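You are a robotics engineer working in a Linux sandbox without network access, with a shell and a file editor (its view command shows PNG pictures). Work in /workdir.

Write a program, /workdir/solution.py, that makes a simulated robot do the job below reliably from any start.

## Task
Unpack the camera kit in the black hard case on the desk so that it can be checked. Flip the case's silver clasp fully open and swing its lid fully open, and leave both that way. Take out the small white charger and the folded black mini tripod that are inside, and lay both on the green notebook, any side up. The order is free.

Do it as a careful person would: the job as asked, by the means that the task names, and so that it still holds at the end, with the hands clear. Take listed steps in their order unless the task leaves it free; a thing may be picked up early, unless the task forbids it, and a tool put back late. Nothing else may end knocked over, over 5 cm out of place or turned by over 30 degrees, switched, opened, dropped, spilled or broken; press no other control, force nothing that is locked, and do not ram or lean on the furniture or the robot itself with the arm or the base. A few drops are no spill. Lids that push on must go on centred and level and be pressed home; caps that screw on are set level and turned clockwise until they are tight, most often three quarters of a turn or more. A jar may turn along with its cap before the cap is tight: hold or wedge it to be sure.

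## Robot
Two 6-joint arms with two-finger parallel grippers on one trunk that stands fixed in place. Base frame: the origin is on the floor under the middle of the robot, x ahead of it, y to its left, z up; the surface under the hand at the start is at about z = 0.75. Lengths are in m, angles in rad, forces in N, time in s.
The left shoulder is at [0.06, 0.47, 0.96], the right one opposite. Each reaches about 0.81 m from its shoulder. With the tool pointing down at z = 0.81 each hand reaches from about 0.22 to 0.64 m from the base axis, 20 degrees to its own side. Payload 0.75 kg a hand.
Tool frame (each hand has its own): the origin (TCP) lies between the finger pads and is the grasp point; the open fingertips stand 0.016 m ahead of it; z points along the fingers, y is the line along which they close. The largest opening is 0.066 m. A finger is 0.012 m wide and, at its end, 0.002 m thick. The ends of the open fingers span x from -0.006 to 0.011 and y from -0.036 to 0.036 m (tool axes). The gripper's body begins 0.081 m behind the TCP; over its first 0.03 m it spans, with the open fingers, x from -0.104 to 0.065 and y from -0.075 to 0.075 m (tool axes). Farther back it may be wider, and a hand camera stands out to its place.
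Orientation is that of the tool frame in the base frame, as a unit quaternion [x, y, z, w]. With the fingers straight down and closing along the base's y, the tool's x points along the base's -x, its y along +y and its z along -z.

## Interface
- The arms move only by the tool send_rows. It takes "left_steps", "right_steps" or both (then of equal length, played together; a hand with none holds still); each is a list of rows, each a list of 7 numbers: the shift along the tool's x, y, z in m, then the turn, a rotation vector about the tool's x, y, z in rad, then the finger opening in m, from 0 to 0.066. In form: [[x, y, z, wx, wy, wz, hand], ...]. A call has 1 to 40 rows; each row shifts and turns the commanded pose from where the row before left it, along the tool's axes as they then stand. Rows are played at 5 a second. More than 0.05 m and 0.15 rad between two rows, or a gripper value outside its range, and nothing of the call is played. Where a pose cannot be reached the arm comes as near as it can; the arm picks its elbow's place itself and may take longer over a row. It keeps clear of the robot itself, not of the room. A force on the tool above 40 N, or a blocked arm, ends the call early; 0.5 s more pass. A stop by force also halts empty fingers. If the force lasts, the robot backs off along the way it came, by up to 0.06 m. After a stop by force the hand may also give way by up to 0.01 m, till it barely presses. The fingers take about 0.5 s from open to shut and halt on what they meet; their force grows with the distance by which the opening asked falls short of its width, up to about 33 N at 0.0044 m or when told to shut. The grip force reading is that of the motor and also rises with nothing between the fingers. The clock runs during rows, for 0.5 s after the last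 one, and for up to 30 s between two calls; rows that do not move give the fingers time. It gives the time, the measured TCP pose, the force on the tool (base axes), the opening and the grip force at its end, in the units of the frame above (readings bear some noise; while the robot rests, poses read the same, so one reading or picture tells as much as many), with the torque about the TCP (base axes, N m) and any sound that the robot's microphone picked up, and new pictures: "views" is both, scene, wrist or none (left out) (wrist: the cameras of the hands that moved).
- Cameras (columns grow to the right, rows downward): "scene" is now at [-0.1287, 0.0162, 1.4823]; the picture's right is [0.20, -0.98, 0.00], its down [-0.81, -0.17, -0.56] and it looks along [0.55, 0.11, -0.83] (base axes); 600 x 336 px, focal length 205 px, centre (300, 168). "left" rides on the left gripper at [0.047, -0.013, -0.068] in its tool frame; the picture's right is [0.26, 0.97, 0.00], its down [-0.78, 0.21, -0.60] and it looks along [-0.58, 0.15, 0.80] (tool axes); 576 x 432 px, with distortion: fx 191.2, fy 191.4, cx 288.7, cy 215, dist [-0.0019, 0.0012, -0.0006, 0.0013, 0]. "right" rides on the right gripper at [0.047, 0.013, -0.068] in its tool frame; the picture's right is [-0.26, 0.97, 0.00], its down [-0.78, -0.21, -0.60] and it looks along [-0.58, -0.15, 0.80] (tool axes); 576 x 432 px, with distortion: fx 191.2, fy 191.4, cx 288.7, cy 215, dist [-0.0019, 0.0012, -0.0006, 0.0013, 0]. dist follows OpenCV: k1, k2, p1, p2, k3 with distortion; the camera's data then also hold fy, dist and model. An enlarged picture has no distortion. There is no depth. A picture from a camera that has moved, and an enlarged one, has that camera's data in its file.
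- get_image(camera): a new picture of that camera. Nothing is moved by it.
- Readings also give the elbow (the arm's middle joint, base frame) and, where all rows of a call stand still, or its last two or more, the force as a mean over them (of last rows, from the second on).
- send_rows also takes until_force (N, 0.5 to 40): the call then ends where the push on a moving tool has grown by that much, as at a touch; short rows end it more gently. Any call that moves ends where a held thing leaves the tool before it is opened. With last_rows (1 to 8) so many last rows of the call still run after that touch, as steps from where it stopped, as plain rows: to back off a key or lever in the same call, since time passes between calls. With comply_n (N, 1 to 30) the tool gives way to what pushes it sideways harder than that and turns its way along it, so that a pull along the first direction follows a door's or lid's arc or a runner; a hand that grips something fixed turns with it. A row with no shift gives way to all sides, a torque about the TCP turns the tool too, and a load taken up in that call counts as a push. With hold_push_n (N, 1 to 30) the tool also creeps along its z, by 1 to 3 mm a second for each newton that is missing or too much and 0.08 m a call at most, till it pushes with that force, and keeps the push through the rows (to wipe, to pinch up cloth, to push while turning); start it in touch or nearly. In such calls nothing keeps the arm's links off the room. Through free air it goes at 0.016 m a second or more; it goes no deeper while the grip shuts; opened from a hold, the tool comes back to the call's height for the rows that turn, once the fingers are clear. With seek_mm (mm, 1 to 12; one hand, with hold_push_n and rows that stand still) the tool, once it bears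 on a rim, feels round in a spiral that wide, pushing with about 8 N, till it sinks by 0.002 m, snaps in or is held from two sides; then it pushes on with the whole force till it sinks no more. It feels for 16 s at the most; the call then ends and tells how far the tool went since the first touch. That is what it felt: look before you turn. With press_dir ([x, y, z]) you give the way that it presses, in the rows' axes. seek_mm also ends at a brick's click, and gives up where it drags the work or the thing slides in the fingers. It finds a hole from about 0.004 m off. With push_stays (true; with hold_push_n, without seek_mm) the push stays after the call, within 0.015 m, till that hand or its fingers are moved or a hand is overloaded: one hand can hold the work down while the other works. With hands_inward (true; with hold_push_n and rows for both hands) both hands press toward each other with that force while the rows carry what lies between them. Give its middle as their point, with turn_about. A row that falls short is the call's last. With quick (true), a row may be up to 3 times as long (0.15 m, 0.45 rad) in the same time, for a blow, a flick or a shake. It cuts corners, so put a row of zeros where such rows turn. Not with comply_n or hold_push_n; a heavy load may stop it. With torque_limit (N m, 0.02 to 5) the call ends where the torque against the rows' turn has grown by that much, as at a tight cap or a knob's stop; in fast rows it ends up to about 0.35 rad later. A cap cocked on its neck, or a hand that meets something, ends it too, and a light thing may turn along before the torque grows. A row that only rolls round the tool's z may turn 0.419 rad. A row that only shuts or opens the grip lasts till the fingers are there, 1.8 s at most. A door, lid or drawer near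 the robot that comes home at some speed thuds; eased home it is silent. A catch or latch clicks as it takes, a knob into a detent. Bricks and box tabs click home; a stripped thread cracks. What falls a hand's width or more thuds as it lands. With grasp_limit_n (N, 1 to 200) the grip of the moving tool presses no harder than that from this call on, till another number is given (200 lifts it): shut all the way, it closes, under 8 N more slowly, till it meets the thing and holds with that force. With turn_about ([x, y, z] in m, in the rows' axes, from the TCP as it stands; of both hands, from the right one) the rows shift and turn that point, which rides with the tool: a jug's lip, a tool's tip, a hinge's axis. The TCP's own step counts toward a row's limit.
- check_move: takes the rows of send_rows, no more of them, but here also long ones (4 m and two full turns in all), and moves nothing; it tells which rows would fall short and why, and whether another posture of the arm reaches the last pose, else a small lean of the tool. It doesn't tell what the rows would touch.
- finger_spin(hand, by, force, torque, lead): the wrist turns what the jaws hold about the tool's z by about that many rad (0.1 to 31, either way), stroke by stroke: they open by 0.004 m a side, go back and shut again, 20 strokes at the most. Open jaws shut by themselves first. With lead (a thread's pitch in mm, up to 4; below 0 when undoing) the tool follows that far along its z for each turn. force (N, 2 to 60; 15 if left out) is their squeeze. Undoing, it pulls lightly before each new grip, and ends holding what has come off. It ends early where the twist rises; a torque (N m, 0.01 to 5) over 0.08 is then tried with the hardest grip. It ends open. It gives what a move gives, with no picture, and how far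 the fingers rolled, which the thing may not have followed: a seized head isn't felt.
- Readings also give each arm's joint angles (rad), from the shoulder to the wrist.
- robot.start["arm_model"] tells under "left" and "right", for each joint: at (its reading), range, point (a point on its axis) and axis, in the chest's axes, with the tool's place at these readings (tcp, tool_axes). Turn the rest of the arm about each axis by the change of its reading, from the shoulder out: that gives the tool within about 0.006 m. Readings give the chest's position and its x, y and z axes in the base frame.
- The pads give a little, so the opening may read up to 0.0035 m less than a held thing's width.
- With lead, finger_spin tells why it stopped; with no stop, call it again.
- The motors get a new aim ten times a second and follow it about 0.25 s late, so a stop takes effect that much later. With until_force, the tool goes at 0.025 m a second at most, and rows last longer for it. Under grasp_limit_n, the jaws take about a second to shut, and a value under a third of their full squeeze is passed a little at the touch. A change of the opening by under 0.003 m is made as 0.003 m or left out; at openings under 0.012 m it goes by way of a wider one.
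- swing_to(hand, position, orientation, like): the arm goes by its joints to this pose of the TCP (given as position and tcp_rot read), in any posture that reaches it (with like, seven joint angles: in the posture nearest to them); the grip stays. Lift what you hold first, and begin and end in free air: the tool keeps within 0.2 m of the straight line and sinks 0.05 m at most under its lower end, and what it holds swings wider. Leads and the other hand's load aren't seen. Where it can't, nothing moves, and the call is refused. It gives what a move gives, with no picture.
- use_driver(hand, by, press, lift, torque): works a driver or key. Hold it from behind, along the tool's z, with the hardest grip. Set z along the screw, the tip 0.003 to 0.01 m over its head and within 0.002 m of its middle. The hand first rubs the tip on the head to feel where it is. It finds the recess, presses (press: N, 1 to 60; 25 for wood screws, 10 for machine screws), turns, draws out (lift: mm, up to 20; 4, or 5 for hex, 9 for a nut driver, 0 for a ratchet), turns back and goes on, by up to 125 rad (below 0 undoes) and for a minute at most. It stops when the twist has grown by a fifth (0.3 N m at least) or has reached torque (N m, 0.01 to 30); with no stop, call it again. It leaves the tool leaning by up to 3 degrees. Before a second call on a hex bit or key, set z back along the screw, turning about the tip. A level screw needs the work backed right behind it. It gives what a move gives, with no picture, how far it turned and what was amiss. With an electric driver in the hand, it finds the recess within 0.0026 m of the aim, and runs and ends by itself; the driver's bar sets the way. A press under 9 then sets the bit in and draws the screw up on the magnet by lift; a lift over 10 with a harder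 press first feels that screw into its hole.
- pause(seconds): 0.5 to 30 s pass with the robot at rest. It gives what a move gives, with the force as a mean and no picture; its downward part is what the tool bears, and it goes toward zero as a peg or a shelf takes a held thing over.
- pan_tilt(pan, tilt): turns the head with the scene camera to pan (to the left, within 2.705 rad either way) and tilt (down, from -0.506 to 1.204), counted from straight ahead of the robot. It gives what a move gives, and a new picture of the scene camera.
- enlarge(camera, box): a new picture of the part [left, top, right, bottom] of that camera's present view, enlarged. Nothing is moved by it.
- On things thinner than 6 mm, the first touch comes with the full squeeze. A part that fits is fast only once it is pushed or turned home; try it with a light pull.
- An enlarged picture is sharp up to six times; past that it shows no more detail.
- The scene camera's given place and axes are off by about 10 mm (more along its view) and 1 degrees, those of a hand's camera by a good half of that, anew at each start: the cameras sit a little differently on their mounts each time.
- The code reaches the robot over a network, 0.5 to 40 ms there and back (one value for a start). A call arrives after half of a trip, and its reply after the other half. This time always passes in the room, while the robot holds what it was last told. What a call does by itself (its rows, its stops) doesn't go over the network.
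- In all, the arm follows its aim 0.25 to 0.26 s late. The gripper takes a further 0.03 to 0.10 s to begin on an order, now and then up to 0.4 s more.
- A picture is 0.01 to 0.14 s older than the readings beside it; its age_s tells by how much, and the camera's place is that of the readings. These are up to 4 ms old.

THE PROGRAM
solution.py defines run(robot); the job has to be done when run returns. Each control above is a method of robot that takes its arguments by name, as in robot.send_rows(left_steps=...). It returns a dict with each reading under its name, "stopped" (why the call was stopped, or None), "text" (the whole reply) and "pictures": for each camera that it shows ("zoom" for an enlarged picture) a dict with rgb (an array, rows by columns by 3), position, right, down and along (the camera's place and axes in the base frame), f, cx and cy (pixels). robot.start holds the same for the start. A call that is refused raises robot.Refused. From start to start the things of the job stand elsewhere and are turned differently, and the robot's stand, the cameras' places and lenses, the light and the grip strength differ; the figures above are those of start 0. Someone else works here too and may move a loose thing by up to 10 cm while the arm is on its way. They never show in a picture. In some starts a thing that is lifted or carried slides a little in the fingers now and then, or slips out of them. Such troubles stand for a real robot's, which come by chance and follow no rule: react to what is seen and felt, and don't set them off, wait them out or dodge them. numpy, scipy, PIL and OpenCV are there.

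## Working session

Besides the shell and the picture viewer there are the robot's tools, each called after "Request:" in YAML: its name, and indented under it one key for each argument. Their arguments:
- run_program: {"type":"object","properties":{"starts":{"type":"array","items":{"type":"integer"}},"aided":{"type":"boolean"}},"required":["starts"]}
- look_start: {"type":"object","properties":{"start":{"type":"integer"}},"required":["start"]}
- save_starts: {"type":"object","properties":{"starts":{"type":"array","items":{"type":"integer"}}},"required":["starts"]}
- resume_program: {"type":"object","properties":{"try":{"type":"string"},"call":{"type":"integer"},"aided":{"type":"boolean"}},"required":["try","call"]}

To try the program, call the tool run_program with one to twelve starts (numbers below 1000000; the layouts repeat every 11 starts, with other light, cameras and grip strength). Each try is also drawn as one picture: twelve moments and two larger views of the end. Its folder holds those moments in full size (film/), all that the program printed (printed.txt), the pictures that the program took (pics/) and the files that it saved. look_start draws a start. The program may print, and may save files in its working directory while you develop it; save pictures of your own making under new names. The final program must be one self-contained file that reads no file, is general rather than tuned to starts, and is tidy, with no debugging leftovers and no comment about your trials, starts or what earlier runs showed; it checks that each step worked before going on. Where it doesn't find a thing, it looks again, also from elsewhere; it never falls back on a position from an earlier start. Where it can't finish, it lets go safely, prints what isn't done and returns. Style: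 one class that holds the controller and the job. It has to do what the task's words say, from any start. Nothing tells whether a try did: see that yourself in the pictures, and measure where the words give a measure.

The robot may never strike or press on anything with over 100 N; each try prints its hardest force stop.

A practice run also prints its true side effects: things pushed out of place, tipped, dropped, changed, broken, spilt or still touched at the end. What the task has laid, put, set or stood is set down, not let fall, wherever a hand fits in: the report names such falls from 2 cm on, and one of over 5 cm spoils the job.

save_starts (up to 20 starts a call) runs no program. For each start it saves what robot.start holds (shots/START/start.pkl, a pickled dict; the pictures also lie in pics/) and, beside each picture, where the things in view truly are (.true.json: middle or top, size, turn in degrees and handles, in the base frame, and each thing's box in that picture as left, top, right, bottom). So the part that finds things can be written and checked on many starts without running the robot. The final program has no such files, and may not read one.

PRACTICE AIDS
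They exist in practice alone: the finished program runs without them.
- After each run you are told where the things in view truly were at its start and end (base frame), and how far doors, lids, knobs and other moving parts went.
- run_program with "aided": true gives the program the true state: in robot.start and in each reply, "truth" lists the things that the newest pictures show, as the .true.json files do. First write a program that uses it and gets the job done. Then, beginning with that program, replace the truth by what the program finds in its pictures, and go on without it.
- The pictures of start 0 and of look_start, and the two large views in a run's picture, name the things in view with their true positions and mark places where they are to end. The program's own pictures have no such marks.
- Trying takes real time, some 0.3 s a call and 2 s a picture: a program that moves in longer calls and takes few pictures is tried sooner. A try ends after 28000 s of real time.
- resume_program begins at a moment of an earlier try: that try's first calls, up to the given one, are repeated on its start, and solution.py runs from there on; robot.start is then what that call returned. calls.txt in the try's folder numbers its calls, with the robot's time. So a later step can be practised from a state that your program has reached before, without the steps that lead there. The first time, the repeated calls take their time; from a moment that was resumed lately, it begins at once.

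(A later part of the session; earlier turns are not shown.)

Request:
run_program:
  starts: [1201,1202,1203,1204,1205,1206,1207,1208,1209,1210,1211]

```text
start 1201: the program ran to its end; ended at 446 s after 363 calls; force stops 0; side effects: none; picture: runs/027_start1201/film.png
truly, at the start (base frame, m): hard case clasp middle [0.36, -0.003, 0.826], turned to 0.0 degrees (shut 0.0, open 100.0); hard case lid middle [0.36, 0.099, 0.849], turned to -0.0 degrees (shut 0.0, open 115.0); notebook middle [0.397, -0.291, 0.756], turned -7.0 degrees; hard case middle [0.36, 0.096, 0.789], turned 0.0 degrees
truly, at the end (base frame, m): hard case clasp middle [0.365, -0.009, 0.808], turned to 100.0 degrees (shut 0.0, open 100.0); hard case lid middle [0.37, 0.258, 0.909], turned to 115.0 degrees (shut 0.0, open 115.0); plug charger middle [0.377, -0.259, 0.775], turned -91.0 degrees; notebook middle [0.397, -0.291, 0.756], turned -7.0 degrees; folded mini tripod middle [0.417, -0.323, 0.775], turned -103.0 degrees; front tripod leg middle [0.42, -0.266, 0.783], turned to -0.0 degrees (shut 0.0, open 55.0); rear tripod leg middle [0.433, -0.269, 0.778], turned to -0.0 degrees (shut 0.0, open 55.0); lower tripod leg middle [0.423, -0.266, 0.769], turned to -0.0 degrees (shut 0.0, open 55.0)
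truly, parts that move: hard case clasp turns from 0 (shut) to 100 (open) degrees: 0 at the start, 0 to 100 on the way, 100 at the end; hard case lid turns from 0 (shut) to 115 (open) degrees: -0 at the start, -0 to 115 on the way, 115 at the end; cable drawer slides from 0 (shut) to 312 (open) mm: 0 at the start, 0 to 0 on the way, 0 at the end; pencil drawer slides from 0 (shut) to 312 (open) mm: 0 at the start, 0 to 0 on the way, 0 at the end; front tripod leg turns from 0 (shut) to 55 (open) degrees: -0 at the start, -0 to 0.1 on the way, -0 at the end; rear tripod leg turns from 0 (shut) to 55 (open) degrees: -0 at the start, -0 to -0 on the way, -0 at the end; lower tripod leg turns from 0 (shut) to 55 (open) degrees: -0 at the start, -0 to 0.2 on the way, -0 at the end; top desk drawer slides from 0 (shut) to 343 (open) mm: 0 at the start, 0 to 0 on the way, 0 at the end
done

start 1202: the program ran to its end; ended at 414 s after 320 calls; force stops 0; side effects: none; picture: runs/027_start1202/film.png
truly, at the start (base frame, m): hard case clasp middle [0.36, 0.047, 0.826], turned to 0.0 degrees (shut 0.0, open 100.0); hard case lid middle [0.36, 0.149, 0.849], turned to -0.0 degrees (shut 0.0, open 115.0); notebook middle [0.364, -0.16, 0.756], turned -124.0 degrees; hard case middle [0.36, 0.146, 0.789], turned 0.0 degrees
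truly, at the end (base frame, m): hard case clasp middle [0.363, 0.044, 0.808], turned to 100.0 degrees (shut 0.0, open 100.0); hard case lid middle [0.381, 0.311, 0.909], turned to 115.0 degrees (shut 0.0, open 115.0); plug charger middle [0.306, -0.157, 0.775], turned -28.0 degrees; notebook middle [0.366, -0.159, 0.756], turned -124.0 degrees; folded mini tripod middle [0.392, -0.205, 0.775], turned -72.0 degrees; front tripod leg middle [0.364, -0.154, 0.782], turned to -0.0 degrees (shut 0.0, open 55.0); hard case middle [0.371, 0.152, 0.789], turned -4.0 degrees; rear tripod leg middle [0.377, -0.15, 0.78], turned to -0.0 degrees (shut 0.0, open 55.0); lower tripod leg middle [0.368, -0.153, 0.769], turned to -0.0 degrees (shut 0.0, open 55.0)
truly, parts that move: hard case clasp turns from 0 (shut) to 100 (open) degrees: 0 at the start, 0 to 100 on the way, 100 at the end; hard case lid turns from 0 (shut) to 115 (open) degrees: -0 at the start, -0 to 115 on the way, 115 at the end; pencil drawer slides from 0 (shut) to 312 (open) mm: 0 at the start, 0 to 0 on the way, 0 at the end; front tripod leg turns from 0 (shut) to 55 (open) degrees: -0 at the start, -0 to 0.1 on the way, -0 at the end; rear tripod leg turns from 0 (shut) to 55 (open) degrees: -0 at the start, -0 to -0 on the way, -0 at the end; lower tripod leg turns from 0 (shut) to 55 (open) degrees: -0 at the start, -0 to 0.1 on the way, -0 at the end; cable drawer slides from 0 (shut) to 312 (open) mm: 0 at the start, 0 to 0 on the way, 0 at the end
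done

start 1203: the program ran to its end; ended at 443 s after 329 calls; force stops 0; side effects: none; picture: runs/027_start1203/film.png
truly, at the start (base frame, m): hard case clasp middle [0.36, 0.047, 0.826], turned to 0.0 degrees (shut 0.0, open 100.0); hard case lid middle [0.36, 0.149, 0.849], turned to -0.0 degrees (shut 0.0, open 115.0); notebook middle [0.36, -0.249, 0.756], turned -139.0 degrees; hard case middle [0.36, 0.146, 0.789], turned 0.0 degrees
truly, at the end (base frame, m): hard case clasp middle [0.365, 0.043, 0.808], turned to 100.0 degrees (shut 0.0, open 100.0); hard case lid middle [0.361, 0.31, 0.909], turned to 115.0 degrees (shut 0.0, open 115.0); plug charger middle [0.35, -0.195, 0.775], turned -44.0 degrees; notebook middle [0.36, -0.249, 0.756], turned -139.0 degrees; folded mini tripod middle [0.37, -0.295, 0.775], turned -43.0 degrees; front tripod leg middle [0.322, -0.263, 0.783], turned to -0.0 degrees (shut 0.0, open 55.0); rear tripod leg middle [0.33, -0.254, 0.778], turned to -0.0 degrees (shut 0.0, open 55.0); lower tripod leg middle [0.323, -0.262, 0.769], turned to -0.0 degrees (shut 0.0, open 55.0); hard case middle [0.363, 0.152, 0.789], turned 1.0 degrees
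truly, parts that move: hard case clasp turns from 0 (shut) to 100 (open) degrees: 0 at the start, 0 to 100 on the way, 100 at the end; hard case lid turns from 0 (shut) to 115 (open) degrees: -0 at the start, -0 to 115 on the way, 115 at the end; cable drawer slides from 0 (shut) to 312 (open) mm: 0 at the start, 0 to 0 on the way, 0 at the end; pencil drawer slides from 0 (shut) to 312 (open) mm: 0 at the start, 0 to 0 on the way, 0 at the end; front tripod leg turns from 0 (shut) to 55 (open) degrees: -0 at the start, -0 to -0 on the way, -0 at the end; rear tripod leg turns from 0 (shut) to 55 (open) degrees: -0 at the start, -0 to -0 on the way, -0 at the end; lower tripod leg turns from 0 (shut) to 55 (open) degrees: -0 at the start, -0 to 0.2 on the way, -0 at the end
done

start 1204: the program ran to its end; ended at 437 s after 326 calls; force stops 0; side effects: none; picture: runs/027_start1204/film.png
truly, at the start (base frame, m): hard case clasp middle [0.41, 0.047, 0.826], turned to 0.0 degrees (shut 0.0, open 100.0); hard case lid middle [0.41, 0.149, 0.849], turned to -0.0 degrees (shut 0.0, open 115.0); notebook middle [0.345, -0.189, 0.756], turned -21.0 degrees; hard case middle [0.41, 0.146, 0.789], turned 0.0 degrees
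truly, at the end (base frame, m): hard case clasp middle [0.416, 0.045, 0.808], turned to 100.0 degrees (shut 0.0, open 100.0); hard case lid middle [0.411, 0.312, 0.909], turned to 115.0 degrees (shut 0.0, open 115.0); plug charger middle [0.3, -0.229, 0.775], turned -105.0 degrees; notebook middle [0.347, -0.189, 0.756], turned -21.0 degrees; folded mini tripod middle [0.383, -0.218, 0.775], turned -102.0 degrees; front tripod leg middle [0.385, -0.16, 0.783], turned to -0.0 degrees (shut 0.0, open 55.0); rear tripod leg middle [0.398, -0.162, 0.778], turned to -0.0 degrees (shut 0.0, open 55.0); lower tripod leg middle [0.388, -0.16, 0.769], turned to -0.0 degrees (shut 0.0, open 55.0); hard case middle [0.414, 0.154, 0.789], turned 1.0 degrees
truly, parts that move: hard case clasp turns from 0 (shut) to 100 (open) degrees: 0 at the start, 0 to 100 on the way, 100 at the end; hard case lid turns from 0 (shut) to 115 (open) degrees: -0 at the start, -0 to 115 on the way, 115 at the end; cable drawer slides from 0 (shut) to 312 (open) mm: 0 at the start, 0 to 0 on the way, 0 at the end; pencil drawer slides from 0 (shut) to 312 (open) mm: 0 at the start, 0 to 0 on the way, 0 at the end; front tripod leg turns from 0 (shut) to 55 (open) degrees: -0 at the start, -0 to -0 on the way, -0 at the end; rear tripod leg turns from 0 (shut) to 55 (open) degrees: -0 at the start, -0 to -0 on the way, -0 at the end; lower tripod leg turns from 0 (shut) to 55 (open) degrees: -0 at the start, -0 to 0.2 on the way, -0 at the end; top desk drawer slides from 0 (shut) to 343 (open) mm: 0 at the start, 0 to 0 on the way, 0 at the end
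done

start 1205: the program ran to its end; ended at 436 s after 332 calls; force stops 0; side effects: none; picture: runs/027_start1205/film.png
truly, at the start (base frame, m): hard case clasp middle [0.36, 0.047, 0.826], turned to 0.0 degrees (shut 0.0, open 100.0); hard case lid middle [0.36, 0.149, 0.849], turned to -0.0 degrees (shut 0.0, open 115.0); notebook middle [0.305, -0.18, 0.756], turned -169.0 degrees; hard case middle [0.36, 0.146, 0.789], turned 0.0 degrees
truly, at the end (base frame, m): hard case clasp middle [0.365, 0.041, 0.808], turned to 100.0 degrees (shut 0.0, open 100.0); hard case lid middle [0.376, 0.308, 0.909], turned to 115.0 degrees (shut 0.0, open 115.0); plug charger middle [0.289, -0.246, 0.775], turned -74.0 degrees; notebook middle [0.308, -0.179, 0.756], turned -169.0 degrees; folded mini tripod middle [0.347, -0.194, 0.775], turned -71.0 degrees; front tripod leg middle [0.319, -0.144, 0.783], turned to -0.0 degrees (shut 0.0, open 55.0); rear tripod leg middle [0.331, -0.139, 0.778], turned to -0.0 degrees (shut 0.0, open 55.0); hard case middle [0.37, 0.149, 0.789], turned -2.0 degrees; lower tripod leg middle [0.321, -0.143, 0.769], turned to -0.0 degrees (shut 0.0, open 55.0)
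truly, parts that move: hard case clasp turns from 0 (shut) to 100 (open) degrees: 0 at the start, 0 to 100 on the way, 100 at the end; hard case lid turns from 0 (shut) to 115 (open) degrees: -0 at the start, -0 to 115 on the way, 115 at the end; cable drawer slides from 0 (shut) to 312 (open) mm: 0 at the start, 0 to 0 on the way, 0 at the end; pencil drawer slides from 0 (shut) to 312 (open) mm: 0 at the start, 0 to 0 on the way, 0 at the end; front tripod leg turns from 0 (shut) to 55 (open) degrees: -0 at the start, -0 to 0.1 on the way, -0 at the end; rear tripod leg turns from 0 (shut) to 55 (open) degrees: -0 at the start, -0 to -0 on the way, -0 at the end; lower tripod leg turns from 0 (shut) to 55 (open) degrees: -0 at the start, -0 to 0.2 on the way, -0 at the end
done

start 1206: the program ran to its end; ended at 1557 s after 775 calls; force stops 2, the hardest at 40 N; side effects: tripod was dropped, not set down; picture: runs/027_start1206/film.png
truly, at the start (base frame, m): hard case clasp middle [0.36, -0.003, 0.826], turned to 0.0 degrees (shut 0.0, open 100.0); hard case lid middle [0.36, 0.099, 0.849], turned to -0.0 degrees (shut 0.0, open 115.0); notebook middle [0.318, -0.336, 0.756], turned -144.0 degrees; hard case middle [0.36, 0.096, 0.789], turned 0.0 degrees
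truly, at the end (base frame, m): hard case clasp middle [0.364, -0.003, 0.808], turned to 100.0 degrees (shut 0.0, open 100.0); hard case lid middle [0.363, 0.264, 0.909], turned to 115.0 degrees (shut 0.0, open 115.0); plug charger middle [0.328, -0.402, 0.775], turned -60.0 degrees; notebook middle [0.318, -0.336, 0.756], turned -144.0 degrees; folded mini tripod middle [0.18, -0.138, 0.073], turned 157.0 degrees
truly, parts that move: hard case clasp turns from 0 (shut) to 100 (open) degrees: 0 at the start, 0 to 100 on the way, 100 at the end; hard case lid turns from 0 (shut) to 115 (open) degrees: -0 at the start, -0 to 115 on the way, 115 at the end; cable drawer slides from 0 (shut) to 312 (open) mm: 0 at the start, 0 to 0 on the way, 0 at the end; pencil drawer slides from 0 (shut) to 312 (open) mm: 0 at the start, 0 to 0 on the way, 0 at the end; front tripod leg turns from 0 (shut) to 55 (open) degrees: -0 at the start, -0 to 0.1 on the way, -0 at the end; lower tripod leg turns from 0 (shut) to 55 (open) degrees: -0 at the start, -0 to 0.1 on the way, 0 at the end; rear tripod leg turns from 0 (shut) to 55 (open) degrees: -0 at the start, -0 to -0 on the way, -0 at the end; top desk drawer slides from 0 (shut) to 343 (open) mm: 0 at the start, 0 to 0 on the way, 0 at the end
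unpack: the charger has moved
unpack: the right hand was stopped: stopped in row 4 (right hand): the held thing left the tool; the commanded pose is now the measured one
unpack: the tripod is not to be seen
unpack: the tripod is not to be seen
unpack: the tripod is not to be seen
unpack: the tripod is not to be seen
unpack: the left hand was stopped: stopped in row 4 (left hand): the force on the tool passed its limit at 40 N (the readings are from after the stop); the commanded pose is now the measured one
unpack: the tripod is not to be seen
unpack: the left hand was stopped: stopped in row 4 (left hand): the force on the tool passed its limit at 40 N (the readings are from after the stop); the commanded pose is now the measured one
unpack: the tripod is not to be seen
not done: tripod

start 1207: the program ran to its end; ended at 507 s after 402 calls; force stops 0; side effects: none; picture: runs/027_start1207/film.png
truly, at the start (base frame, m): hard case clasp middle [0.36, -0.003, 0.826], turned to 0.0 degrees (shut 0.0, open 100.0); hard case lid middle [0.36, 0.099, 0.849], turned to -0.0 degrees (shut 0.0, open 115.0); notebook middle [0.344, -0.303, 0.756], turned 131.0 degrees; hard case middle [0.36, 0.096, 0.789], turned 0.0 degrees
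truly, at the end (base frame, m): hard case clasp middle [0.363, -0.007, 0.808], turned to 100.0 degrees (shut 0.0, open 100.0); hard case lid middle [0.36, 0.26, 0.909], turned to 115.0 degrees (shut 0.0, open 115.0); plug charger middle [0.39, -0.297, 0.775], turned -136.0 degrees; notebook middle [0.344, -0.303, 0.756], turned 131.0 degrees; folded mini tripod middle [0.297, -0.307, 0.782], turned -134.0 degrees; rear tripod leg middle [0.335, -0.264, 0.783], turned to -0.0 degrees (shut 0.0, open 55.0); lower tripod leg middle [0.34, -0.27, 0.771], turned to 0.0 degrees (shut 0.0, open 55.0); front tripod leg middle [0.33, -0.26, 0.77], turned to -0.0 degrees (shut 0.0, open 55.0)
truly, parts that move: hard case clasp turns from 0 (shut) to 100 (open) degrees: 0 at the start, 0 to 100 on the way, 100 at the end; hard case lid turns from 0 (shut) to 115 (open) degrees: -0 at the start, -0 to 115 on the way, 115 at the end; cable drawer slides from 0 (shut) to 312 (open) mm: 0 at the start, 0 to 0 on the way, 0 at the end; pencil drawer slides from 0 (shut) to 312 (open) mm: 0 at the start, 0 to 0 on the way, 0 at the end; front tripod leg turns from 0 (shut) to 55 (open) degrees: -0 at the start, -0 to -0 on the way, -0 at the end; rear tripod leg turns from 0 (shut) to 55 (open) degrees: -0 at the start, -0 to -0 on the way, -0 at the end; lower tripod leg turns from 0 (shut) to 55 (open) degrees: -0 at the start, -0 to 0.2 on the way, 0 at the end; top desk drawer slides from 0 (shut) to 343 (open) mm: 0 at the start, 0 to 0 on the way, 0 at the end
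unpack: the charger has moved
unpack: the right hand was stopped: stopped in row 4 (right hand): the held thing left the tool; the commanded pose is now the measured one
done

start 1208: the program ran to its end; ended at 417 s after 316 calls; force stops 0; side effects: none; picture: runs/027_start1208/film.png
truly, at the start (base frame, m): hard case clasp middle [0.36, -0.003, 0.826], turned to 0.0 degrees (shut 0.0, open 100.0); hard case lid middle [0.36, 0.099, 0.849], turned to -0.0 degrees (shut 0.0, open 115.0); notebook middle [0.3, -0.221, 0.756], turned -21.0 degrees; hard case middle [0.36, 0.096, 0.789], turned 0.0 degrees
truly, at the end (base frame, m): hard case clasp middle [0.364, -0.011, 0.808], turned to 100.0 degrees (shut 0.0, open 100.0); hard case lid middle [0.363, 0.256, 0.909], turned to 115.0 degrees (shut 0.0, open 115.0); plug charger middle [0.255, -0.27, 0.775], turned -105.0 degrees; notebook middle [0.305, -0.222, 0.756], turned -22.0 degrees; folded mini tripod middle [0.333, -0.182, 0.775], turned 76.0 degrees; front tripod leg middle [0.329, -0.24, 0.783], turned to -0.0 degrees (shut 0.0, open 55.0); rear tripod leg middle [0.316, -0.237, 0.778], turned to -0.0 degrees (shut 0.0, open 55.0); lower tripod leg middle [0.327, -0.24, 0.769], turned to -0.0 degrees (shut 0.0, open 55.0)
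truly, parts that move: hard case clasp turns from 0 (shut) to 100 (open) degrees: 0 at the start, 0 to 100 on the way, 100 at the end; hard case lid turns from 0 (shut) to 115 (open) degrees: -0 at the start, -0 to 115 on the way, 115 at the end; cable drawer slides from 0 (shut) to 312 (open) mm: 0 at the start, 0 to 0 on the way, 0 at the end; pencil drawer slides from 0 (shut) to 312 (open) mm: 0 at the start, 0 to 0 on the way, 0 at the end; front tripod leg turns from 0 (shut) to 55 (open) degrees: -0 at the start, -0 to 0.1 on the way, -0 at the end; rear tripod leg turns from 0 (shut) to 55 (open) degrees: -0 at the start, -0 to -0 on the way, -0 at the end; lower tripod leg turns from 0 (shut) to 55 (open) degrees: -0 at the start, -0 to 0.2 on the way, -0 at the end; top desk drawer slides from 0 (shut) to 343 (open) mm: 0 at the start, 0 to 0 on the way, 0 at the end
done

start 1209: the program ran to its end; ended at 364 s after 278 calls; force stops 0; side effects: none; picture: runs/027_start1209/film.png
truly, at the start (base frame, m): hard case clasp middle [0.36, 0.047, 0.826], turned to 0.0 degrees (shut 0.0, open 100.0); hard case lid middle [0.36, 0.149, 0.849], turned to -0.0 degrees (shut 0.0, open 115.0); notebook middle [0.295, -0.085, 0.756], turned -170.0 degrees; hard case middle [0.36, 0.146, 0.789], turned 0.0 degrees
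truly, at the end (base frame, m): hard case clasp middle [0.364, 0.044, 0.808], turned to 100.0 degrees (shut 0.0, open 100.0); hard case lid middle [0.361, 0.311, 0.909], turned to 115.0 degrees (shut 0.0, open 115.0); plug charger middle [0.335, -0.15, 0.775], turned -74.0 degrees; notebook middle [0.296, -0.086, 0.756], turned -170.0 degrees; folded mini tripod middle [0.257, -0.078, 0.775], turned -135.0 degrees; hard case middle [0.363, 0.152, 0.789], turned 1.0 degrees
truly, parts that move: hard case clasp turns from 0 (shut) to 100 (open) degrees: 0 at the start, 0 to 100 on the way, 100 at the end; hard case lid turns from 0 (shut) to 115 (open) degrees: -0 at the start, -0 to 115 on the way, 115 at the end; cable drawer slides from 0 (shut) to 312 (open) mm: 0 at the start, 0 to 0 on the way, 0 at the end; pencil drawer slides from 0 (shut) to 312 (open) mm: 0 at the start, 0 to 0 on the way, 0 at the end; front tripod leg turns from 0 (shut) to 55 (open) degrees: -0 at the start, -0 to -0 on the way, -0 at the end; rear tripod leg turns from 0 (shut) to 55 (open) degrees: -0 at the start, -0 to -0 on the way, -0 at the end; lower tripod leg turns from 0 (shut) to 55 (open) degrees: -0 at the start, -0 to 0.2 on the way, -0 at the end
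done

start 1210: the program ran to its end; ended at 482 s after 349 calls; force stops 0; side effects: none; picture: runs/027_start1210/film.png
truly, at the start (base frame, m): hard case clasp middle [0.36, -0.003, 0.826], turned to 0.0 degrees (shut 0.0, open 100.0); hard case lid middle [0.36, 0.099, 0.849], turned to -0.0 degrees (shut 0.0, open 115.0); notebook middle [0.327, -0.307, 0.756], turned -88.0 degrees; hard case middle [0.36, 0.096, 0.789], turned 0.0 degrees
truly, at the end (base frame, m): hard case clasp middle [0.359, -0.01, 0.808], turned to 100.0 degrees (shut 0.0, open 100.0); hard case lid middle [0.36, 0.257, 0.909], turned to 115.0 degrees (shut 0.0, open 115.0); plug charger middle [0.28, -0.287, 0.775], turned 0.0 degrees; notebook middle [0.327, -0.307, 0.756], turned -88.0 degrees; folded mini tripod middle [0.333, -0.331, 0.775], turned -135.0 degrees; front tripod leg middle [0.366, -0.283, 0.783], turned to -0.0 degrees (shut 0.0, open 55.0); rear tripod leg middle [0.375, -0.292, 0.778], turned to -0.0 degrees (shut 0.0, open 55.0); lower tripod leg middle [0.367, -0.285, 0.769], turned to -0.0 degrees (shut 0.0, open 55.0)
truly, parts that move: hard case clasp turns from 0 (shut) to 100 (open) degrees: 0 at the start, 0 to 100 on the way, 100 at the end; hard case lid turns from 0 (shut) to 115 (open) degrees: -0 at the start, -0 to 115 on the way, 115 at the end; cable drawer slides from 0 (shut) to 312 (open) mm: 0 at the start, 0 to 0 on the way, 0 at the end; pencil drawer slides from 0 (shut) to 312 (open) mm: 0 at the start, 0 to 0 on the way, 0 at the end; front tripod leg turns from 0 (shut) to 55 (open) degrees: -0 at the start, -0 to -0 on the way, -0 at the end; rear tripod leg turns from 0 (shut) to 55 (open) degrees: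 -0 at the start, -0 to -0 on the way, -0 at the end; lower tripod leg turns from 0 (shut) to 55 (open) degrees: -0 at the start, -0 to 0.2 on the way, -0 at the end; top desk drawer slides from 0 (shut) to 343 (open) mm: 0 at the start, 0 to 0 on the way, 0 at the end
unpack: the charger has moved
done

start 1211: the program ran to its end; ended at 416 s after 312 calls; force stops 0; side effects: none; picture: runs/027_start1211/film.png
truly, at the start (base frame, m): hard case clasp middle [0.36, 0.047, 0.826], turned to 0.0 degrees (shut 0.0, open 100.0); hard case lid middle [0.36, 0.149, 0.849], turned to -0.0 degrees (shut 0.0, open 115.0); notebook middle [0.326, -0.221, 0.756], turned 159.0 degrees; hard case middle [0.36, 0.146, 0.789], turned 0.0 degrees
truly, at the end (base frame, m): hard case clasp middle [0.363, 0.044, 0.808], turned to 100.0 degrees (shut 0.0, open 100.0); hard case lid middle [0.381, 0.311, 0.909], turned to 115.0 degrees (shut 0.0, open 115.0); plug charger middle [0.312, -0.179, 0.775], turned -104.0 degrees; notebook middle [0.326, -0.221, 0.756], turned 159.0 degrees; folded mini tripod middle [0.329, -0.28, 0.775], turned -120.0 degrees; front tripod leg middle [0.35, -0.225, 0.783], turned to -0.0 degrees (shut 0.0, open 55.0); rear tripod leg middle [0.361, -0.232, 0.778], turned to -0.0 degrees (shut 0.0, open 55.0); lower tripod leg middle [0.352, -0.226, 0.769], turned to -0.0 degrees (shut 0.0, open 55.0); hard case middle [0.37, 0.152, 0.789], turned -4.0 degrees
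truly, parts that move: hard case clasp turns from 0 (shut) to 100 (open) degrees: 0 at the start, 0 to 100 on the way, 100 at the end; hard case lid turns from 0 (shut) to 115 (open) degrees: -0 at the start, -0 to 115 on the way, 115 at the end; cable drawer slides from 0 (shut) to 312 (open) mm: 0 at the start, 0 to 0 on the way, 0 at the end; pencil drawer slides from 0 (shut) to 312 (open) mm: 0 at the start, 0 to 0 on the way, 0 at the end; front tripod leg turns from 0 (shut) to 55 (open) degrees: -0 at the start, -0 to 0.1 on the way, -0 at the end; rear tripod leg turns from 0 (shut) to 55 (open) degrees: -0 at the start, -0 to -0 on the way, -0 at the end; lower tripod leg turns from 0 (shut) to 55 (open) degrees: -0 at the start, -0 to 0.2 on the way, -0 at the end
done
```

```bash
cd /workdir && wc -l src/core.py src/dev.py && cat src/core.py | sed -n 1,520p
```

```text
 1217 src/core.py
  190 src/dev.py
 1407 total
"""Open the camera case and lay its charger and tripod on the green notebook.

The head camera finds the things and checks every step. Before a hand touches anything, its own
camera fits a model of the case to correct the hand's pose. The right hand opens the clasp and
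lifts the lid, the left one swings the lid open. An item that no one hand can take from the case
to the notebook is set down on a bare part of the desk, where the other hand picks it up.
"""
from itertools import islice, product

import cv2
import numpy as np
from scipy.ndimage import distance_transform_edt, map_coordinates
from scipy.spatial.transform import Rotation

HANDS = ("left", "right")
OTHER = {"left": "right", "right": "left"}
ITEMS = ("charger", "tripod")
TRIES = {"clasp": 5, "lid": 5, "charger": 10, "tripod": 10}
X, Y, Z = np.eye(3)
DESK = 0.75

# The arms: level reach with the tool down, sag at rest, and each joint's reading minus its
# command after a move down and after a move up its range.
REACH = 0.595
SAG = 0.008
JOINT_LAG = np.array([[2, 26, 0, 6, 0, 3, 0], [-2, -8, 0, -4, 0, -2, 0]]) / 1000
PARK = {"left": np.array([0.27, 0.42, 1.10]), "right": np.array([0.27, -0.42, 1.10])}
CARRY = 0.114  # How high over the desk an item clears the case.
BEARING = 15  # An upward force that is more than the joints' friction.

# The gripper, in tool axes. TAPER lists a finger's distance from its tip, half width and thickness.
WIDE = 0.066
TIP = np.array([0.0026, 0.0, 0.016])
TAPER = np.array([(0, 5, 2), (12, 8, 7), (24, 12, 13), (35, 15, 18), (47, 19, 22), (58, 23, 25), (69, 28, 27),
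                  (80, 30, 28)]) / 1000

# The case, in its own axes: origin under its middle, y from the clasp to the hinge.
HALF = np.array([0.0572, 0.0946])
CORNER, WALL = 0.019, 0.003
FLOOR, RIM, TOP = 0.004, 0.079, 0.1055
HINGE = np.array([0.0, 0.096, RIM])
PIVOT = np.array([0.0, -0.100, 0.063])
LID_OPEN, CLASP_OPEN = 115, 100

# Half length, half width and height of the loose things, in each way that they can lie; their own x runs along them.
BOOK = np.array([0.105, 0.074, 0.013])
SIZES = {"notebook": [BOOK],
         "charger": np.array([[0.021, 0.018, 0.024], [0.021, 0.012, 0.036], [0.018, 0.012, 0.042]]),
         "tripod": np.array([[0.058, 0.012, 0.025]])}
RING = -0.0135  # Where the bright ring sits between the tripod's head and its legs.
SEAT = np.array([0.05, 0.028])  # The first item lies this far off the notebook's middle, to leave room for the second.

# The grid on which each loose thing is searched, and the least score at which it counts as found.
CELL = {"notebook": 0.007, "charger": 0.004, "tripod": 0.00125}
LEAST = {"notebook": 0.4, "charger": 0.42, "tripod": 0.44}


def turn(vector):
    return Rotation.from_rotvec(vector).as_matrix()


def spin(axis, degrees):
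    return turn(axis * np.radians(degrees))


def rotvec(matrix):
    return Rotation.from_matrix(matrix).as_rotvec()


def frame(along, closing):
    """Tool axes for fingers that point along one direction and close along another."""
    return np.column_stack([np.cross(closing, along), closing, along])


def put(points, spot):
    """From the axes of a spot (x, y, yaw, height over the desk) to the base frame."""
    return np.asarray(points) @ turn(Z * spot[2]).T + [spot[0], spot[1], DESK + spot[3]]


def local(points, spot):
    """From the base frame to the axes of a spot."""
    return (np.asarray(points) - [spot[0], spot[1], DESK + spot[3]]) @ turn(Z * spot[2])


def outside(points, half, corner=0.0):
    """Level distance of points from a rectangle with round corners; below zero within it."""
    beyond = np.abs(points[..., :2]) - half[:2] + corner
    return np.linalg.norm(np.maximum(beyond, 0), axis=-1) + np.minimum(beyond.max(-1), 0) - corner


DOWN = frame(-Z, Y)


class Unpacker:
    """Controller of both arms and the job of unpacking the case."""

    def __init__(self, robot):
        self.robot = robot
        self.state = robot.start
        self.chest = np.array(robot.start["chest position"])
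        self.arm = {hand: {key: np.array(value, float) for key, value in robot.start["arm_model"][hand].items()}
                    for hand in HANDS}
        self.goal = {hand: self.joints(hand) for hand in HANDS}
        self.aim = {hand: self.reading(hand) for hand in HANDS}
        self.trim = {hand: np.zeros(3) for hand in HANDS}
        self.way = {hand: np.full(7, 0.5) for hand in HANDS}
        self.grip = {hand: WIDE for hand in HANDS}
        self.parked = set()
        self.mount, self.shift, self.twist, self.doubt, self.sighted = {}, {}, {}, {}, {}
        for hand in HANDS:
            self.forget(hand)
        self.scene, self.front = None, 0.0
        self.case, self.lid, self.clasp = None, 0, 0
        self.spot, self.size = {}, {name: sizes[0] for name, sizes in SIZES.items()}
        self.in_sight, self.laid = set(), set()
        self.held = None
        self.undone = ["clasp", "lid", *ITEMS]

    # ------------------------------------------------------------------- arms

    def joints(self, hand):
        return np.array(self.state[hand + "_joint angles"])

    def reading(self, hand):
        return np.array(self.state[hand + "_position"]), Rotation.from_quat(self.state[hand + "_tcp_rot"]).as_matrix()

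    def pose(self, hand):
        """Where the tool really is: its reading, corrected by what its camera saw."""
        place, axes = self.reading(hand)
        return place + self.shift[hand], self.twist[hand] @ axes

    def forget(self, hand):
        """Drop the correction of a hand's pose."""
        self.shift[hand], self.twist[hand] = np.zeros(3), np.eye(3)
        self.doubt[hand] = np.diag([0.014, 0.014, 0.008] + [0.045] * 3) ** 2
        self.sighted[hand] = self.reading(hand)

    def spare(self, hand, spots):
        """How much of its reach a hand has left at these spots."""
        shoulder = self.chest + self.arm[hand]["point"][0] + self.shift[hand]
        return REACH - np.linalg.norm(spots[..., :2] - shoulder[:2], axis=-1)

    def nearer(self, spot):
        return max(HANDS, key=lambda hand: self.spare(hand, spot))

    def forward(self, hand, joints):
        """Tool place, tool axes and Jacobian at these joint angles."""
        arm = self.arm[hand]
        axes, origin, points, lines = np.eye(3), self.chest, [], []
        for point, axis, step in zip(arm["point"], arm["axis"], turn(arm["axis"] * (joints - arm["at"])[:, None])):
            points.append(axes @ point + origin)
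            lines.append(axes @ axis)
            origin = origin + axes @ (point - step @ point)
            axes = axes @ step
        place = axes @ arm["tcp"] + origin
        jacobian = np.vstack([np.cross(lines, place - np.array(points)).T, np.transpose(lines)])
        return place, Rotation.from_matrix(axes @ arm["tool_axes"].T).as_matrix(), jacobian

    def inverse(self, hand, place, axes, joints):
        """Joint angles near the given ones that read as this pose, or None."""
        low, high = self.arm[hand]["range"].T
        weight = np.array([1, 1, 1, 0.2, 0.2, 0.2])
        for _ in range(25):
            now, now_axes, jacobian = self.forward(hand, joints)
            miss = np.r_[place - now, rotvec(axes @ now_axes.T)] * weight
            if np.abs(miss).max() < 5e-5:
                return joints
            jacobian = jacobian * weight[:, None]
            step = jacobian.T @ np.linalg.solve(jacobian @ jacobian.T + 1e-5 * np.eye(6), miss)
            joints = np.clip(joints + step * min(1, 0.5 / np.abs(step).max()), low + 0.06 * (high > low),
                             high - 0.03 * (high > low))
        return None

    def plan(self, hand, poses, step=0.035):
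        """Joint angles along straight lines through real tool poses, or None if out of reach."""
        joints, path = self.goal[hand], []
        place, axes, _ = self.forward(hand, joints)
        for to_place, to_axes in poses:
            to_place, to_axes = to_place - self.shift[hand], self.twist[hand].T @ to_axes
            swing = rotvec(to_axes @ axes.T)
            count = int(max(np.linalg.norm(to_place - place), np.linalg.norm(swing) / 3.5) / step) + 1
            for part in np.arange(1, count + 1) / count:
                joints = self.inverse(hand, place + part * (to_place - place), turn(part * swing) @ axes, joints)
                if joints is None:
                    return None
                path.append(joints)
            place, axes = to_place, to_axes
        return path

    def reaches(self, hand, poses):
        return self.plan(hand, poses, step=0.1) is not None

    def allows(self, hand, poses):
        """Whether real tool poses are in reach also by the robot's own check, which minds its body."""
        if not self.reaches(hand, poses):
            return False
        rows, (place, axes) = [], self.aim[hand]
        for to_place, to_axes in poses:
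            to_place, to_axes = to_place - self.shift[hand], self.twist[hand].T @ to_axes
            rows.append(np.r_[axes.T @ (to_place - place), rotvec(axes.T @ to_axes), self.grip[hand]].tolist())
            place, axes = to_place, to_axes
        return "fall short" not in self.robot.check_move(**{hand + "_steps": rows})["text"]

    def drive(self, hand, path, rest=2):
        """Play a joint path, leading each joint by its friction."""
        rows = []
        for joints in path:
            way = self.way[hand] = np.clip(self.way[hand] + (joints - self.goal[hand]) / 0.002, 0, 1)
            self.goal[hand] = joints
            place, axes, _ = self.forward(hand, joints - (1 - way) * JOINT_LAG[0] - way * JOINT_LAG[1])
            place = place + self.trim[hand]
            last, last_axes = self.aim[hand]
            swing = rotvec(last_axes.T @ axes)
            count = int(max(np.linalg.norm(place - last) / 0.048, np.linalg.norm(swing) / 0.145)) + 1
            for part in np.arange(count) / count:
                step = (last_axes @ turn(part * swing)).T @ (place - last) / count
                rows.append([*step.tolist(), *(swing / count).tolist(), self.grip[hand]])
            self.aim[hand] = place, axes
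            self.parked.discard(hand)
        rows += [[0.0] * 6 + [self.grip[hand]]] * rest
        for first in range(0, len(rows), 40):
            self.state = self.robot.send_rows(**{hand + "_steps": rows[first:first + 40]}, views="none")
            if self.state["stopped"]:
                self.goal[hand], self.aim[hand] = self.joints(hand), self.reading(hand)
                raise RuntimeError(f"the {hand} hand was stopped: {self.state['stopped']}")

    def stroke(self, hand, poses, step=0.008):
        """Go through real tool poses, so many metres a row, whatever the hand meets."""
        path = self.plan(hand, poses, step)
        if path is None:
            raise RuntimeError(f"a pose is out of the {hand} arm's reach")
        self.drive(hand, path)

    def move(self, hand, poses, step=0.035):
        """Go through real tool poses in free air and settle onto the last one."""
        if hand in self.parked and self.reaches(hand, [self.detour(hand, *poses[0]), *poses]):
            poses = [self.detour(hand, *poses[0]), *poses]
        self.stroke(hand, poses, step)
        goal = self.goal[hand]
        for _ in range(2):
            miss = poses[-1][0] - self.pose(hand)[0]
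            if np.linalg.norm(miss) < 0.002:
                break
            self.trim[hand] = np.clip(self.trim[hand] + 0.8 * miss, -0.03, 0.03)
            self.goal[hand] = np.where(np.abs(self.joints(hand) - goal) > 0.004, self.joints(hand), goal)
            self.drive(hand, [goal], rest=3)

    def set_grip(self, hand, opening):
        if opening != self.grip[hand]:
            self.grip[hand] = float(opening)
            self.drive(hand, [], rest=4)

    @staticmethod
    def detour(hand, place, axes):
        """A pose high over the open lid, between a pose at work and the hand's parking place."""
        return np.r_[0.6 * place[:2] + 0.4 * PARK[hand][:2], 1.08], axes

    def park(self, hand):
        """Lift the hand and swing it aside, out of the head camera's view of the desk."""
        if hand in self.parked:
            return
        place, axes = self.pose(hand)
        if place[2] < 1.03:
            for pose in (self.detour(hand, place, axes), self.detour(hand, place, DOWN), (place + 0.08 * Z, axes)):
                if self.reaches(hand, [pose]):
                    self.stroke(hand, [pose], step=0.035)
                    break
        joints = self.inverse(hand, PARK[hand], DOWN, self.arm[hand]["at"])
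        self.state = self.robot.swing_to(hand=hand, position=PARK[hand].tolist(), like=joints.tolist(),
                                         orientation=Rotation.from_matrix(DOWN).as_quat().tolist())
        self.goal[hand], self.aim[hand] = self.joints(hand), (PARK[hand], DOWN)
        self.trim[hand] = SAG * Z
        self.set_grip(hand, WIDE)
        self.parked.add(hand)

    # ----------------------------------------------------------------- shapes

    @staticmethod
    def slab(half, corner, levels):
        """Points around a box with round corners; levels are pairs of height and inset."""
        arc = np.linspace(0, np.pi / 2, 6)
        quarter = np.column_stack([np.cos(arc), np.sin(arc)])
        return np.array([(sx * x, sy * y, z) for z, inset in levels for sx in (1, -1) for sy in (1, -1)
                         for x, y in half - corner + (corner - inset) * quarter])

    @staticmethod
    def fingers(opening, length):
        """Corner points of the last stretch of both fingers, in tool axes."""
        tip = np.array([(x, y, 16) for x in (-2.2, 7.4) for y in (0, 1.7)]) / 1000
        root = np.array([(x, y, -19) for x in (-14.6, 14.4) for y in (3.4, 17.6)]) / 1000
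        finger = np.vstack([tip, tip + (root - tip) * length / 0.035]) + Y * opening / 2
        return [finger, finger * [1, -1, 1]]

    @staticmethod
    def skin(opening, gap=0.0):
        """Points on the front of the gripper's body and around the fingers as they close by a gap, in tool axes."""
        flanks = [(x * width, side * (opening / 2 + y), TIP[2] - back)
                  for back, width, thickness in TAPER for x, y, side in product((-1, 0, 1), (-gap, thickness), (-1, 1))]
        rail = [(x, y, -0.077) for x in (-0.02, 0.02) for y in np.linspace(-0.075, 0.075, 9)]
        mounts = [(x, y, -0.081) for x in (-0.104, -0.06, 0.065) for y in (-0.025, 0.025)]
        return np.array(flanks + rail + mounts)

    def gripper(self, hand):
        """Fingers and body of a hand as convex point sets in the base frame."""
        place, axes = self.pose(hand)
        body = np.array([(x, y, z) for x in (-0.08, 0.06) for y in (-0.07, 0.07) for z in (-0.075, -0.2)])
        return [part @ axes.T + place for part in self.fingers(self.state[hand + "_opening"], 0.08) + [body]]

    def load(self):
        """Points around the held item, in tool axes."""
        _, name, grasp = self.held
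        size, origin = self.size[name], np.zeros(4)
        place, axes = self.grasp_pose(name, origin, grasp)
        return (put(self.slab(size[:2] + 0.005, 0.003, [(-0.003, 0), (size[2] + 0.003, 0)]), origin) - place) @ axes

    def at_case(self, tip, axes):
        """The tool pose that puts the fingertips at a point and attitude given in the case's axes."""
        axes = turn(Z * self.case[2]) @ axes
        return put(tip, self.case) - axes @ TIP, axes

    def case_parts(self, lid):
        """Body, lid and clasp as convex point sets in the base frame, with the lid at this angle."""
        arc = [(1 - np.sin(a), 1 - np.cos(a)) for a in np.linspace(0, np.pi / 2, 4)]
        body = self.slab(HALF, CORNER, [(0.025 * up, 0.0075 * inward) for up, inward in arc] + [(RIM, 0)])
        cover = self.slab(HALF, CORNER, [(TOP - 0.0065 * down, 0.0065 * inward) for down, inward in arc] + [(RIM, 0)])
        clasp = np.array([(x, y, z) for x in (-0.013, 0.013)
                          for y, z in ((-0.004, -0.002), (0.002, -0.002), (0.004, 0.027), (-0.009, 0.027))])
        return [put(part, self.case) for part in
                (body, (cover - HINGE) @ spin(X, -lid).T + HINGE, clasp @ spin(X, self.clasp).T + PIVOT)]

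    def thing_parts(self, name, size):
        """A loose thing as convex point sets in its own axes."""
        half, height = size[:2], size[2]
        if name == "notebook":
            return [self.slab(half, 0.003, [(0, 0), (height, 0)])]
        if name == "charger":
            return [self.slab(half, 0.006, [(0, 0.003), (0.004, 0), (height - 0.004, 0), (height, 0.003)])]
        legs, hub = [(-11, 13), (56, 13)], [(-36, 7), (-30, 14), (-10, 14)]
        ball = [(-59, 4), (-55, 8.5), (-49, 10), (-43, 7), (-35, 4)]
        around = np.linspace(0, 2 * np.pi, 12, endpoint=False)
        return [np.array([(x, radius * np.cos(a), 13 + radius * np.sin(a)) for x, radius in rod for a in around]) / 1000
                for rod in (legs, hub, ball)]

    @staticmethod
    def footprint(size, spots):
        """Points around an item's foot at each of these spots."""
        along, across = (np.array(list(product((-1, -0.5, 0, 0.5, 1), (-1, 1)))) * size[:2]).T
        x, y, yaw = (spots[..., index, None] for index in range(3))
        return np.stack(np.broadcast_arrays(x + along * np.cos(yaw) - across * np.sin(yaw),
                                            y + along * np.sin(yaw) + across * np.cos(yaw), DESK), -1)

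    def in_case(self, spot):
        return outside(local([*spot[:2], DESK], self.case), HALF) < 0

    def room_on_notebook(self, name, spots):
        return -outside(local(self.footprint(self.size[name], spots), self.spot["notebook"]), BOOK).max(-1)

    def level_at(self, spot):
        """The height over the desk of what an item at this spot lies on."""
        if self.in_case(spot):
            return FLOOR
        within = -outside(local([*spot[:2], DESK], self.spot["notebook"]), BOOK)
        return BOOK[2] * np.clip(0.5 + within / 0.04, 0, 1)

    def clearance(self, points, name, inside):
        """The least distance of points, in the open case or out of it, from the case and the other item."""
        own = local(points, self.case)
        wall = outside(own, HALF, CORNER)
        lid = (own - HINGE) @ spin(X, -LID_OPEN) + HINGE
        clasp = own - PIVOT + [0, 0.013, 0.006]
        over_rim = own[..., 2] - RIM + 0.4 * np.maximum(wall, 0) * inside
        gaps = [np.maximum(-wall - WALL if inside else wall, over_rim),
                np.maximum(outside(lid, HALF), np.abs(lid[..., 2] - (TOP + RIM) / 2) - (TOP - RIM) / 2),
                np.maximum(outside(clasp, np.array([0.015, 0.016])), np.abs(clasp[..., 2]) - 0.009)]
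        for other in set(ITEMS) & set(self.spot) - {name}:
            near = local(points, self.spot[other])
            gaps.append(np.maximum(outside(near, self.size[other]), near[..., 2] - self.size[other][2]))
        return np.min(gaps, axis=(0, -1))

    def headroom(self, feet, name, inside):
        """The clearance of an item with these points at its foot, both where it lies and when lifted to the clasp."""
        return np.minimum(self.clearance(feet, name, inside), self.clearance(feet + 0.057 * Z, name, inside))

    # --------------------------------------------------------------- pictures

    @staticmethod
    def project(picture, points):
        offset = np.asarray(points) - picture["position"]
        depth = np.maximum(offset @ picture["along"], 0.004)
        x, y = offset @ picture["right"] / depth, offset @ picture["down"] / depth
        k1, k2, p1, p2 = picture.get("dist", np.zeros(4))[:4]
        u, v = np.clip(x, -1.6, 1.6), np.clip(y, -1.6, 1.6)
        r2 = u * u + v * v
        gain = 1 + k1 * r2 + k2 * r2 * r2
        x, y = x * gain + 2 * p1 * u * v + p2 * (r2 + 2 * u * u), y * gain + 2 * p2 * u * v + p1 * (r2 + 2 * v * v)
        return np.stack([picture["cx"] + picture["f"] * x,
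                         picture["cy"] + picture.get("fy", picture["f"]) * y], -1) - 0.5

    @staticmethod
    def sample(image, pixels):
        return map_coordinates(image, [pixels[..., 1], pixels[..., 0]], order=1, mode="nearest")

    @staticmethod
    def evidence(picture, name):
        """An image that is low on the named thing and rises by about 0.1 or more across its outline."""
        rgb = cv2.GaussianBlur(picture["rgb"].astype(np.float32), (0, 0), 0.8)
        red, green, blue = np.moveaxis(rgb, 2, 0)
        light = rgb.mean(2)
        level = np.percentile(light, 70) + 1
        if name == "case":
            return (np.abs(red - green) + 0.3 * np.maximum(0, light - 1.5 * level)) / level
        if name == "clasp":
            return -blue / level
        if name == "notebook":
            return 0.7 * np.clip((red - green) / (light + 10), -0.15, 0.1)
        if name == "charger":
            white = np.minimum(green, blue) / level
            return 0.3 * (0.7 * cv2.GaussianBlur(white, (0, 0), 4) - white)
        if name == "tripod":
            return 0.3 * np.log(light + 0.1 * level)
        return np.log(12 + rgb.max(2) + np.abs(red - green)) / 3

    def free_pixels(self, picture, blockers):
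        """Mask of the picture without its border and without what the given convex things cover."""
        free = np.zeros(picture["rgb"].shape[:2], np.uint8)
        free[1:-1, 1:-1] = 1
        for points in blockers:
            cv2.fillConvexPoly(free, cv2.convexHull(self.project(picture, points).astype(np.int32)), 0)
        return cv2.erode(free, np.ones((9, 9), np.uint8))

    def hand_view(self, hand):
        """A new picture of a hand's camera, placed by the corrected pose of the hand."""
        picture = dict(self.robot.get_image(camera=hand)["pictures"][hand])
        place, axes = self.pose(hand)
        picture.update({key: axes @ vector for key, vector in self.mount[hand].items()})
        picture["position"] = picture["position"] + place
        blockers = self.fingers(self.state[hand + "_opening"], 0.06)
        if self.held:
            blockers.append(self.load())
        picture["free"] = self.free_pixels(picture, [part @ axes.T + place for part in blockers])
        return picture

    def head_view(self, point, span):
        """An enlarged picture of the head camera, span metres high around a point."""
        height, width = self.scene["rgb"].shape[:2]
        half = np.array([width / height, 1]) * self.scene["f"] * span / 2
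        half /= np.linalg.norm(point - self.scene["position"])
        middle = np.clip(self.project(self.scene, point), half, [width, height] - half)
        reply = self.robot.enlarge(camera="scene", box=np.r_[middle - half, middle + half].tolist())
        picture = dict(reply["pictures"]["zoom"])
        picture["free"] = self.free_pixels(picture, [part for hand in HANDS for part in self.gripper(hand)])
        return picture

    def top_view(self, picture, image, xs, ys, z):
        """An image of this picture laid onto a level plane: rows run along xs, columns along ys."""
        grid = np.stack(np.broadcast_arrays(xs[:, None], ys[None], z), -1)
        pixels = self.project(picture, grid).astype(np.float32)
        return cv2.remap(image.astype(np.float32), pixels[..., 0], pixels[..., 1], cv2.INTER_LINEAR)

    def outline(self, picture, parts, only=None):
        """Points on the joint outline of convex parts, with the outward direction in the picture."""
        flat = [self.project(picture, part[:, :3]).astype(np.float32) for part in parts]
        hulls = [cv2.convexHull(pixels, returnPoints=False)[:, 0] for pixels in flat]
        points, normals = [], []
        for index in range(len(parts)) if only is None else only:
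            ring = np.append(hulls[index], hulls[index][0])
            sides = np.diff(flat[index][ring], axis=0).astype(float)
            run = np.append(0, np.cumsum(np.linalg.norm(sides, axis=1)))
            at = np.linspace(0, run[-1], int(min(run[-1] / 3, 400)), endpoint=False)
            side = np.searchsorted(run, at, side="right") - 1
            share = ((at - run[side]) / np.diff(run)[side])[:, None]
            point = parts[index][ring[side]] * (1 - share) + parts[index][ring[side + 1]] * share
            normal = sides[side][:, ::-1] * [1, -1] / np.diff(run)[side, None]
            beyond = self.project(picture, point[:, :3]) + 2 * normal
            keep = self.sample(picture["free"], beyond) > 0
            for other in set(range(len(parts))) - {index}:
                hull = flat[other][hulls[other]]
                keep &= np.array([cv2.pointPolygonTest(hull, pixel, False) < 0 for pixel in beyond.tolist()], bool)
            points.append(point[keep])
            normals.append(normal[keep])
        return np.vstack(points), np.vstack(normals)

    def edges(self, image, pixels, normals, reach):
        """Distance to, and height of, the steepest rise along each normal."""
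        steps = np.arange(-reach - 1, reach + 1.1, 0.5)
        profile = self.sample(image, pixels[:, None] + steps[:, None] * normals[:, None])
        rise, steps = profile[:, 4:] - profile[:, :-4], steps[2:-2]
        peak = np.clip(np.argmax(rise * (1 - 0.4 * (steps / reach) ** 2), axis=1), 1, len(steps) - 2)
        before, top, after = (rise[np.arange(len(peak)), peak + k] for k in (-1, 0, 1))
        return steps[peak] + 0.25 * np.clip((before - after) / np.minimum(before - 2 * top + after, -1e-6), -2, 2), top

    def fit(self, picture, name, shape, doubt):
        """Fit the outline of the named thing to a picture.

        shape(x) gives its convex parts for the unknowns x, whose covariance is doubt.
        Returns x, its new covariance and the share of the outline that the picture confirms.
        """
        image, root, size = self.evidence(picture, name), np.linalg.cholesky(doubt), len(doubt)

        def linearise(z):
            shapes = [shape(root @ (z + 0.01 * unit)) for unit in np.eye(size + 1, size, -1)]
            parts = [np.hstack(part) for part in zip(*shapes)]
            points, normals = self.outline(picture, parts, (0, 1) if name in ("case", "fingers") else None)
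            pixels = self.project(picture, points.reshape(len(points), size + 1, 3))
            return pixels[:, 0], normals, 100 * (pixels[:, 1:] - pixels[:, :1])

        best = -np.inf, np.zeros(size), doubt, 0.0
        pixels, normals, slopes = linearise(np.zeros(size))
        if len(pixels) < 20:
            return best[1:]
        few = slice(None, None, len(pixels) // 80 + 1)
        draws = 1.2 * np.random.default_rng(0).normal(size=(5000, size))
        tried = pixels[few] + np.einsum("pji,tj->tpi", slopes[few], draws)
        smooth = cv2.GaussianBlur(image, (0, 0), 2.0)
        rise = self.sample(smooth, tried + 3 * normals[few]) - self.sample(smooth, tried - 3 * normals[few])
        for z in draws[np.argsort(-np.clip(rise, -0.05, 0.2).mean(1))[:4]]:
            for reach in (8, 6, 4, 3, 2):
                pixels, normals, slopes = linearise(z)
                if len(pixels) < 20:
                    break
```

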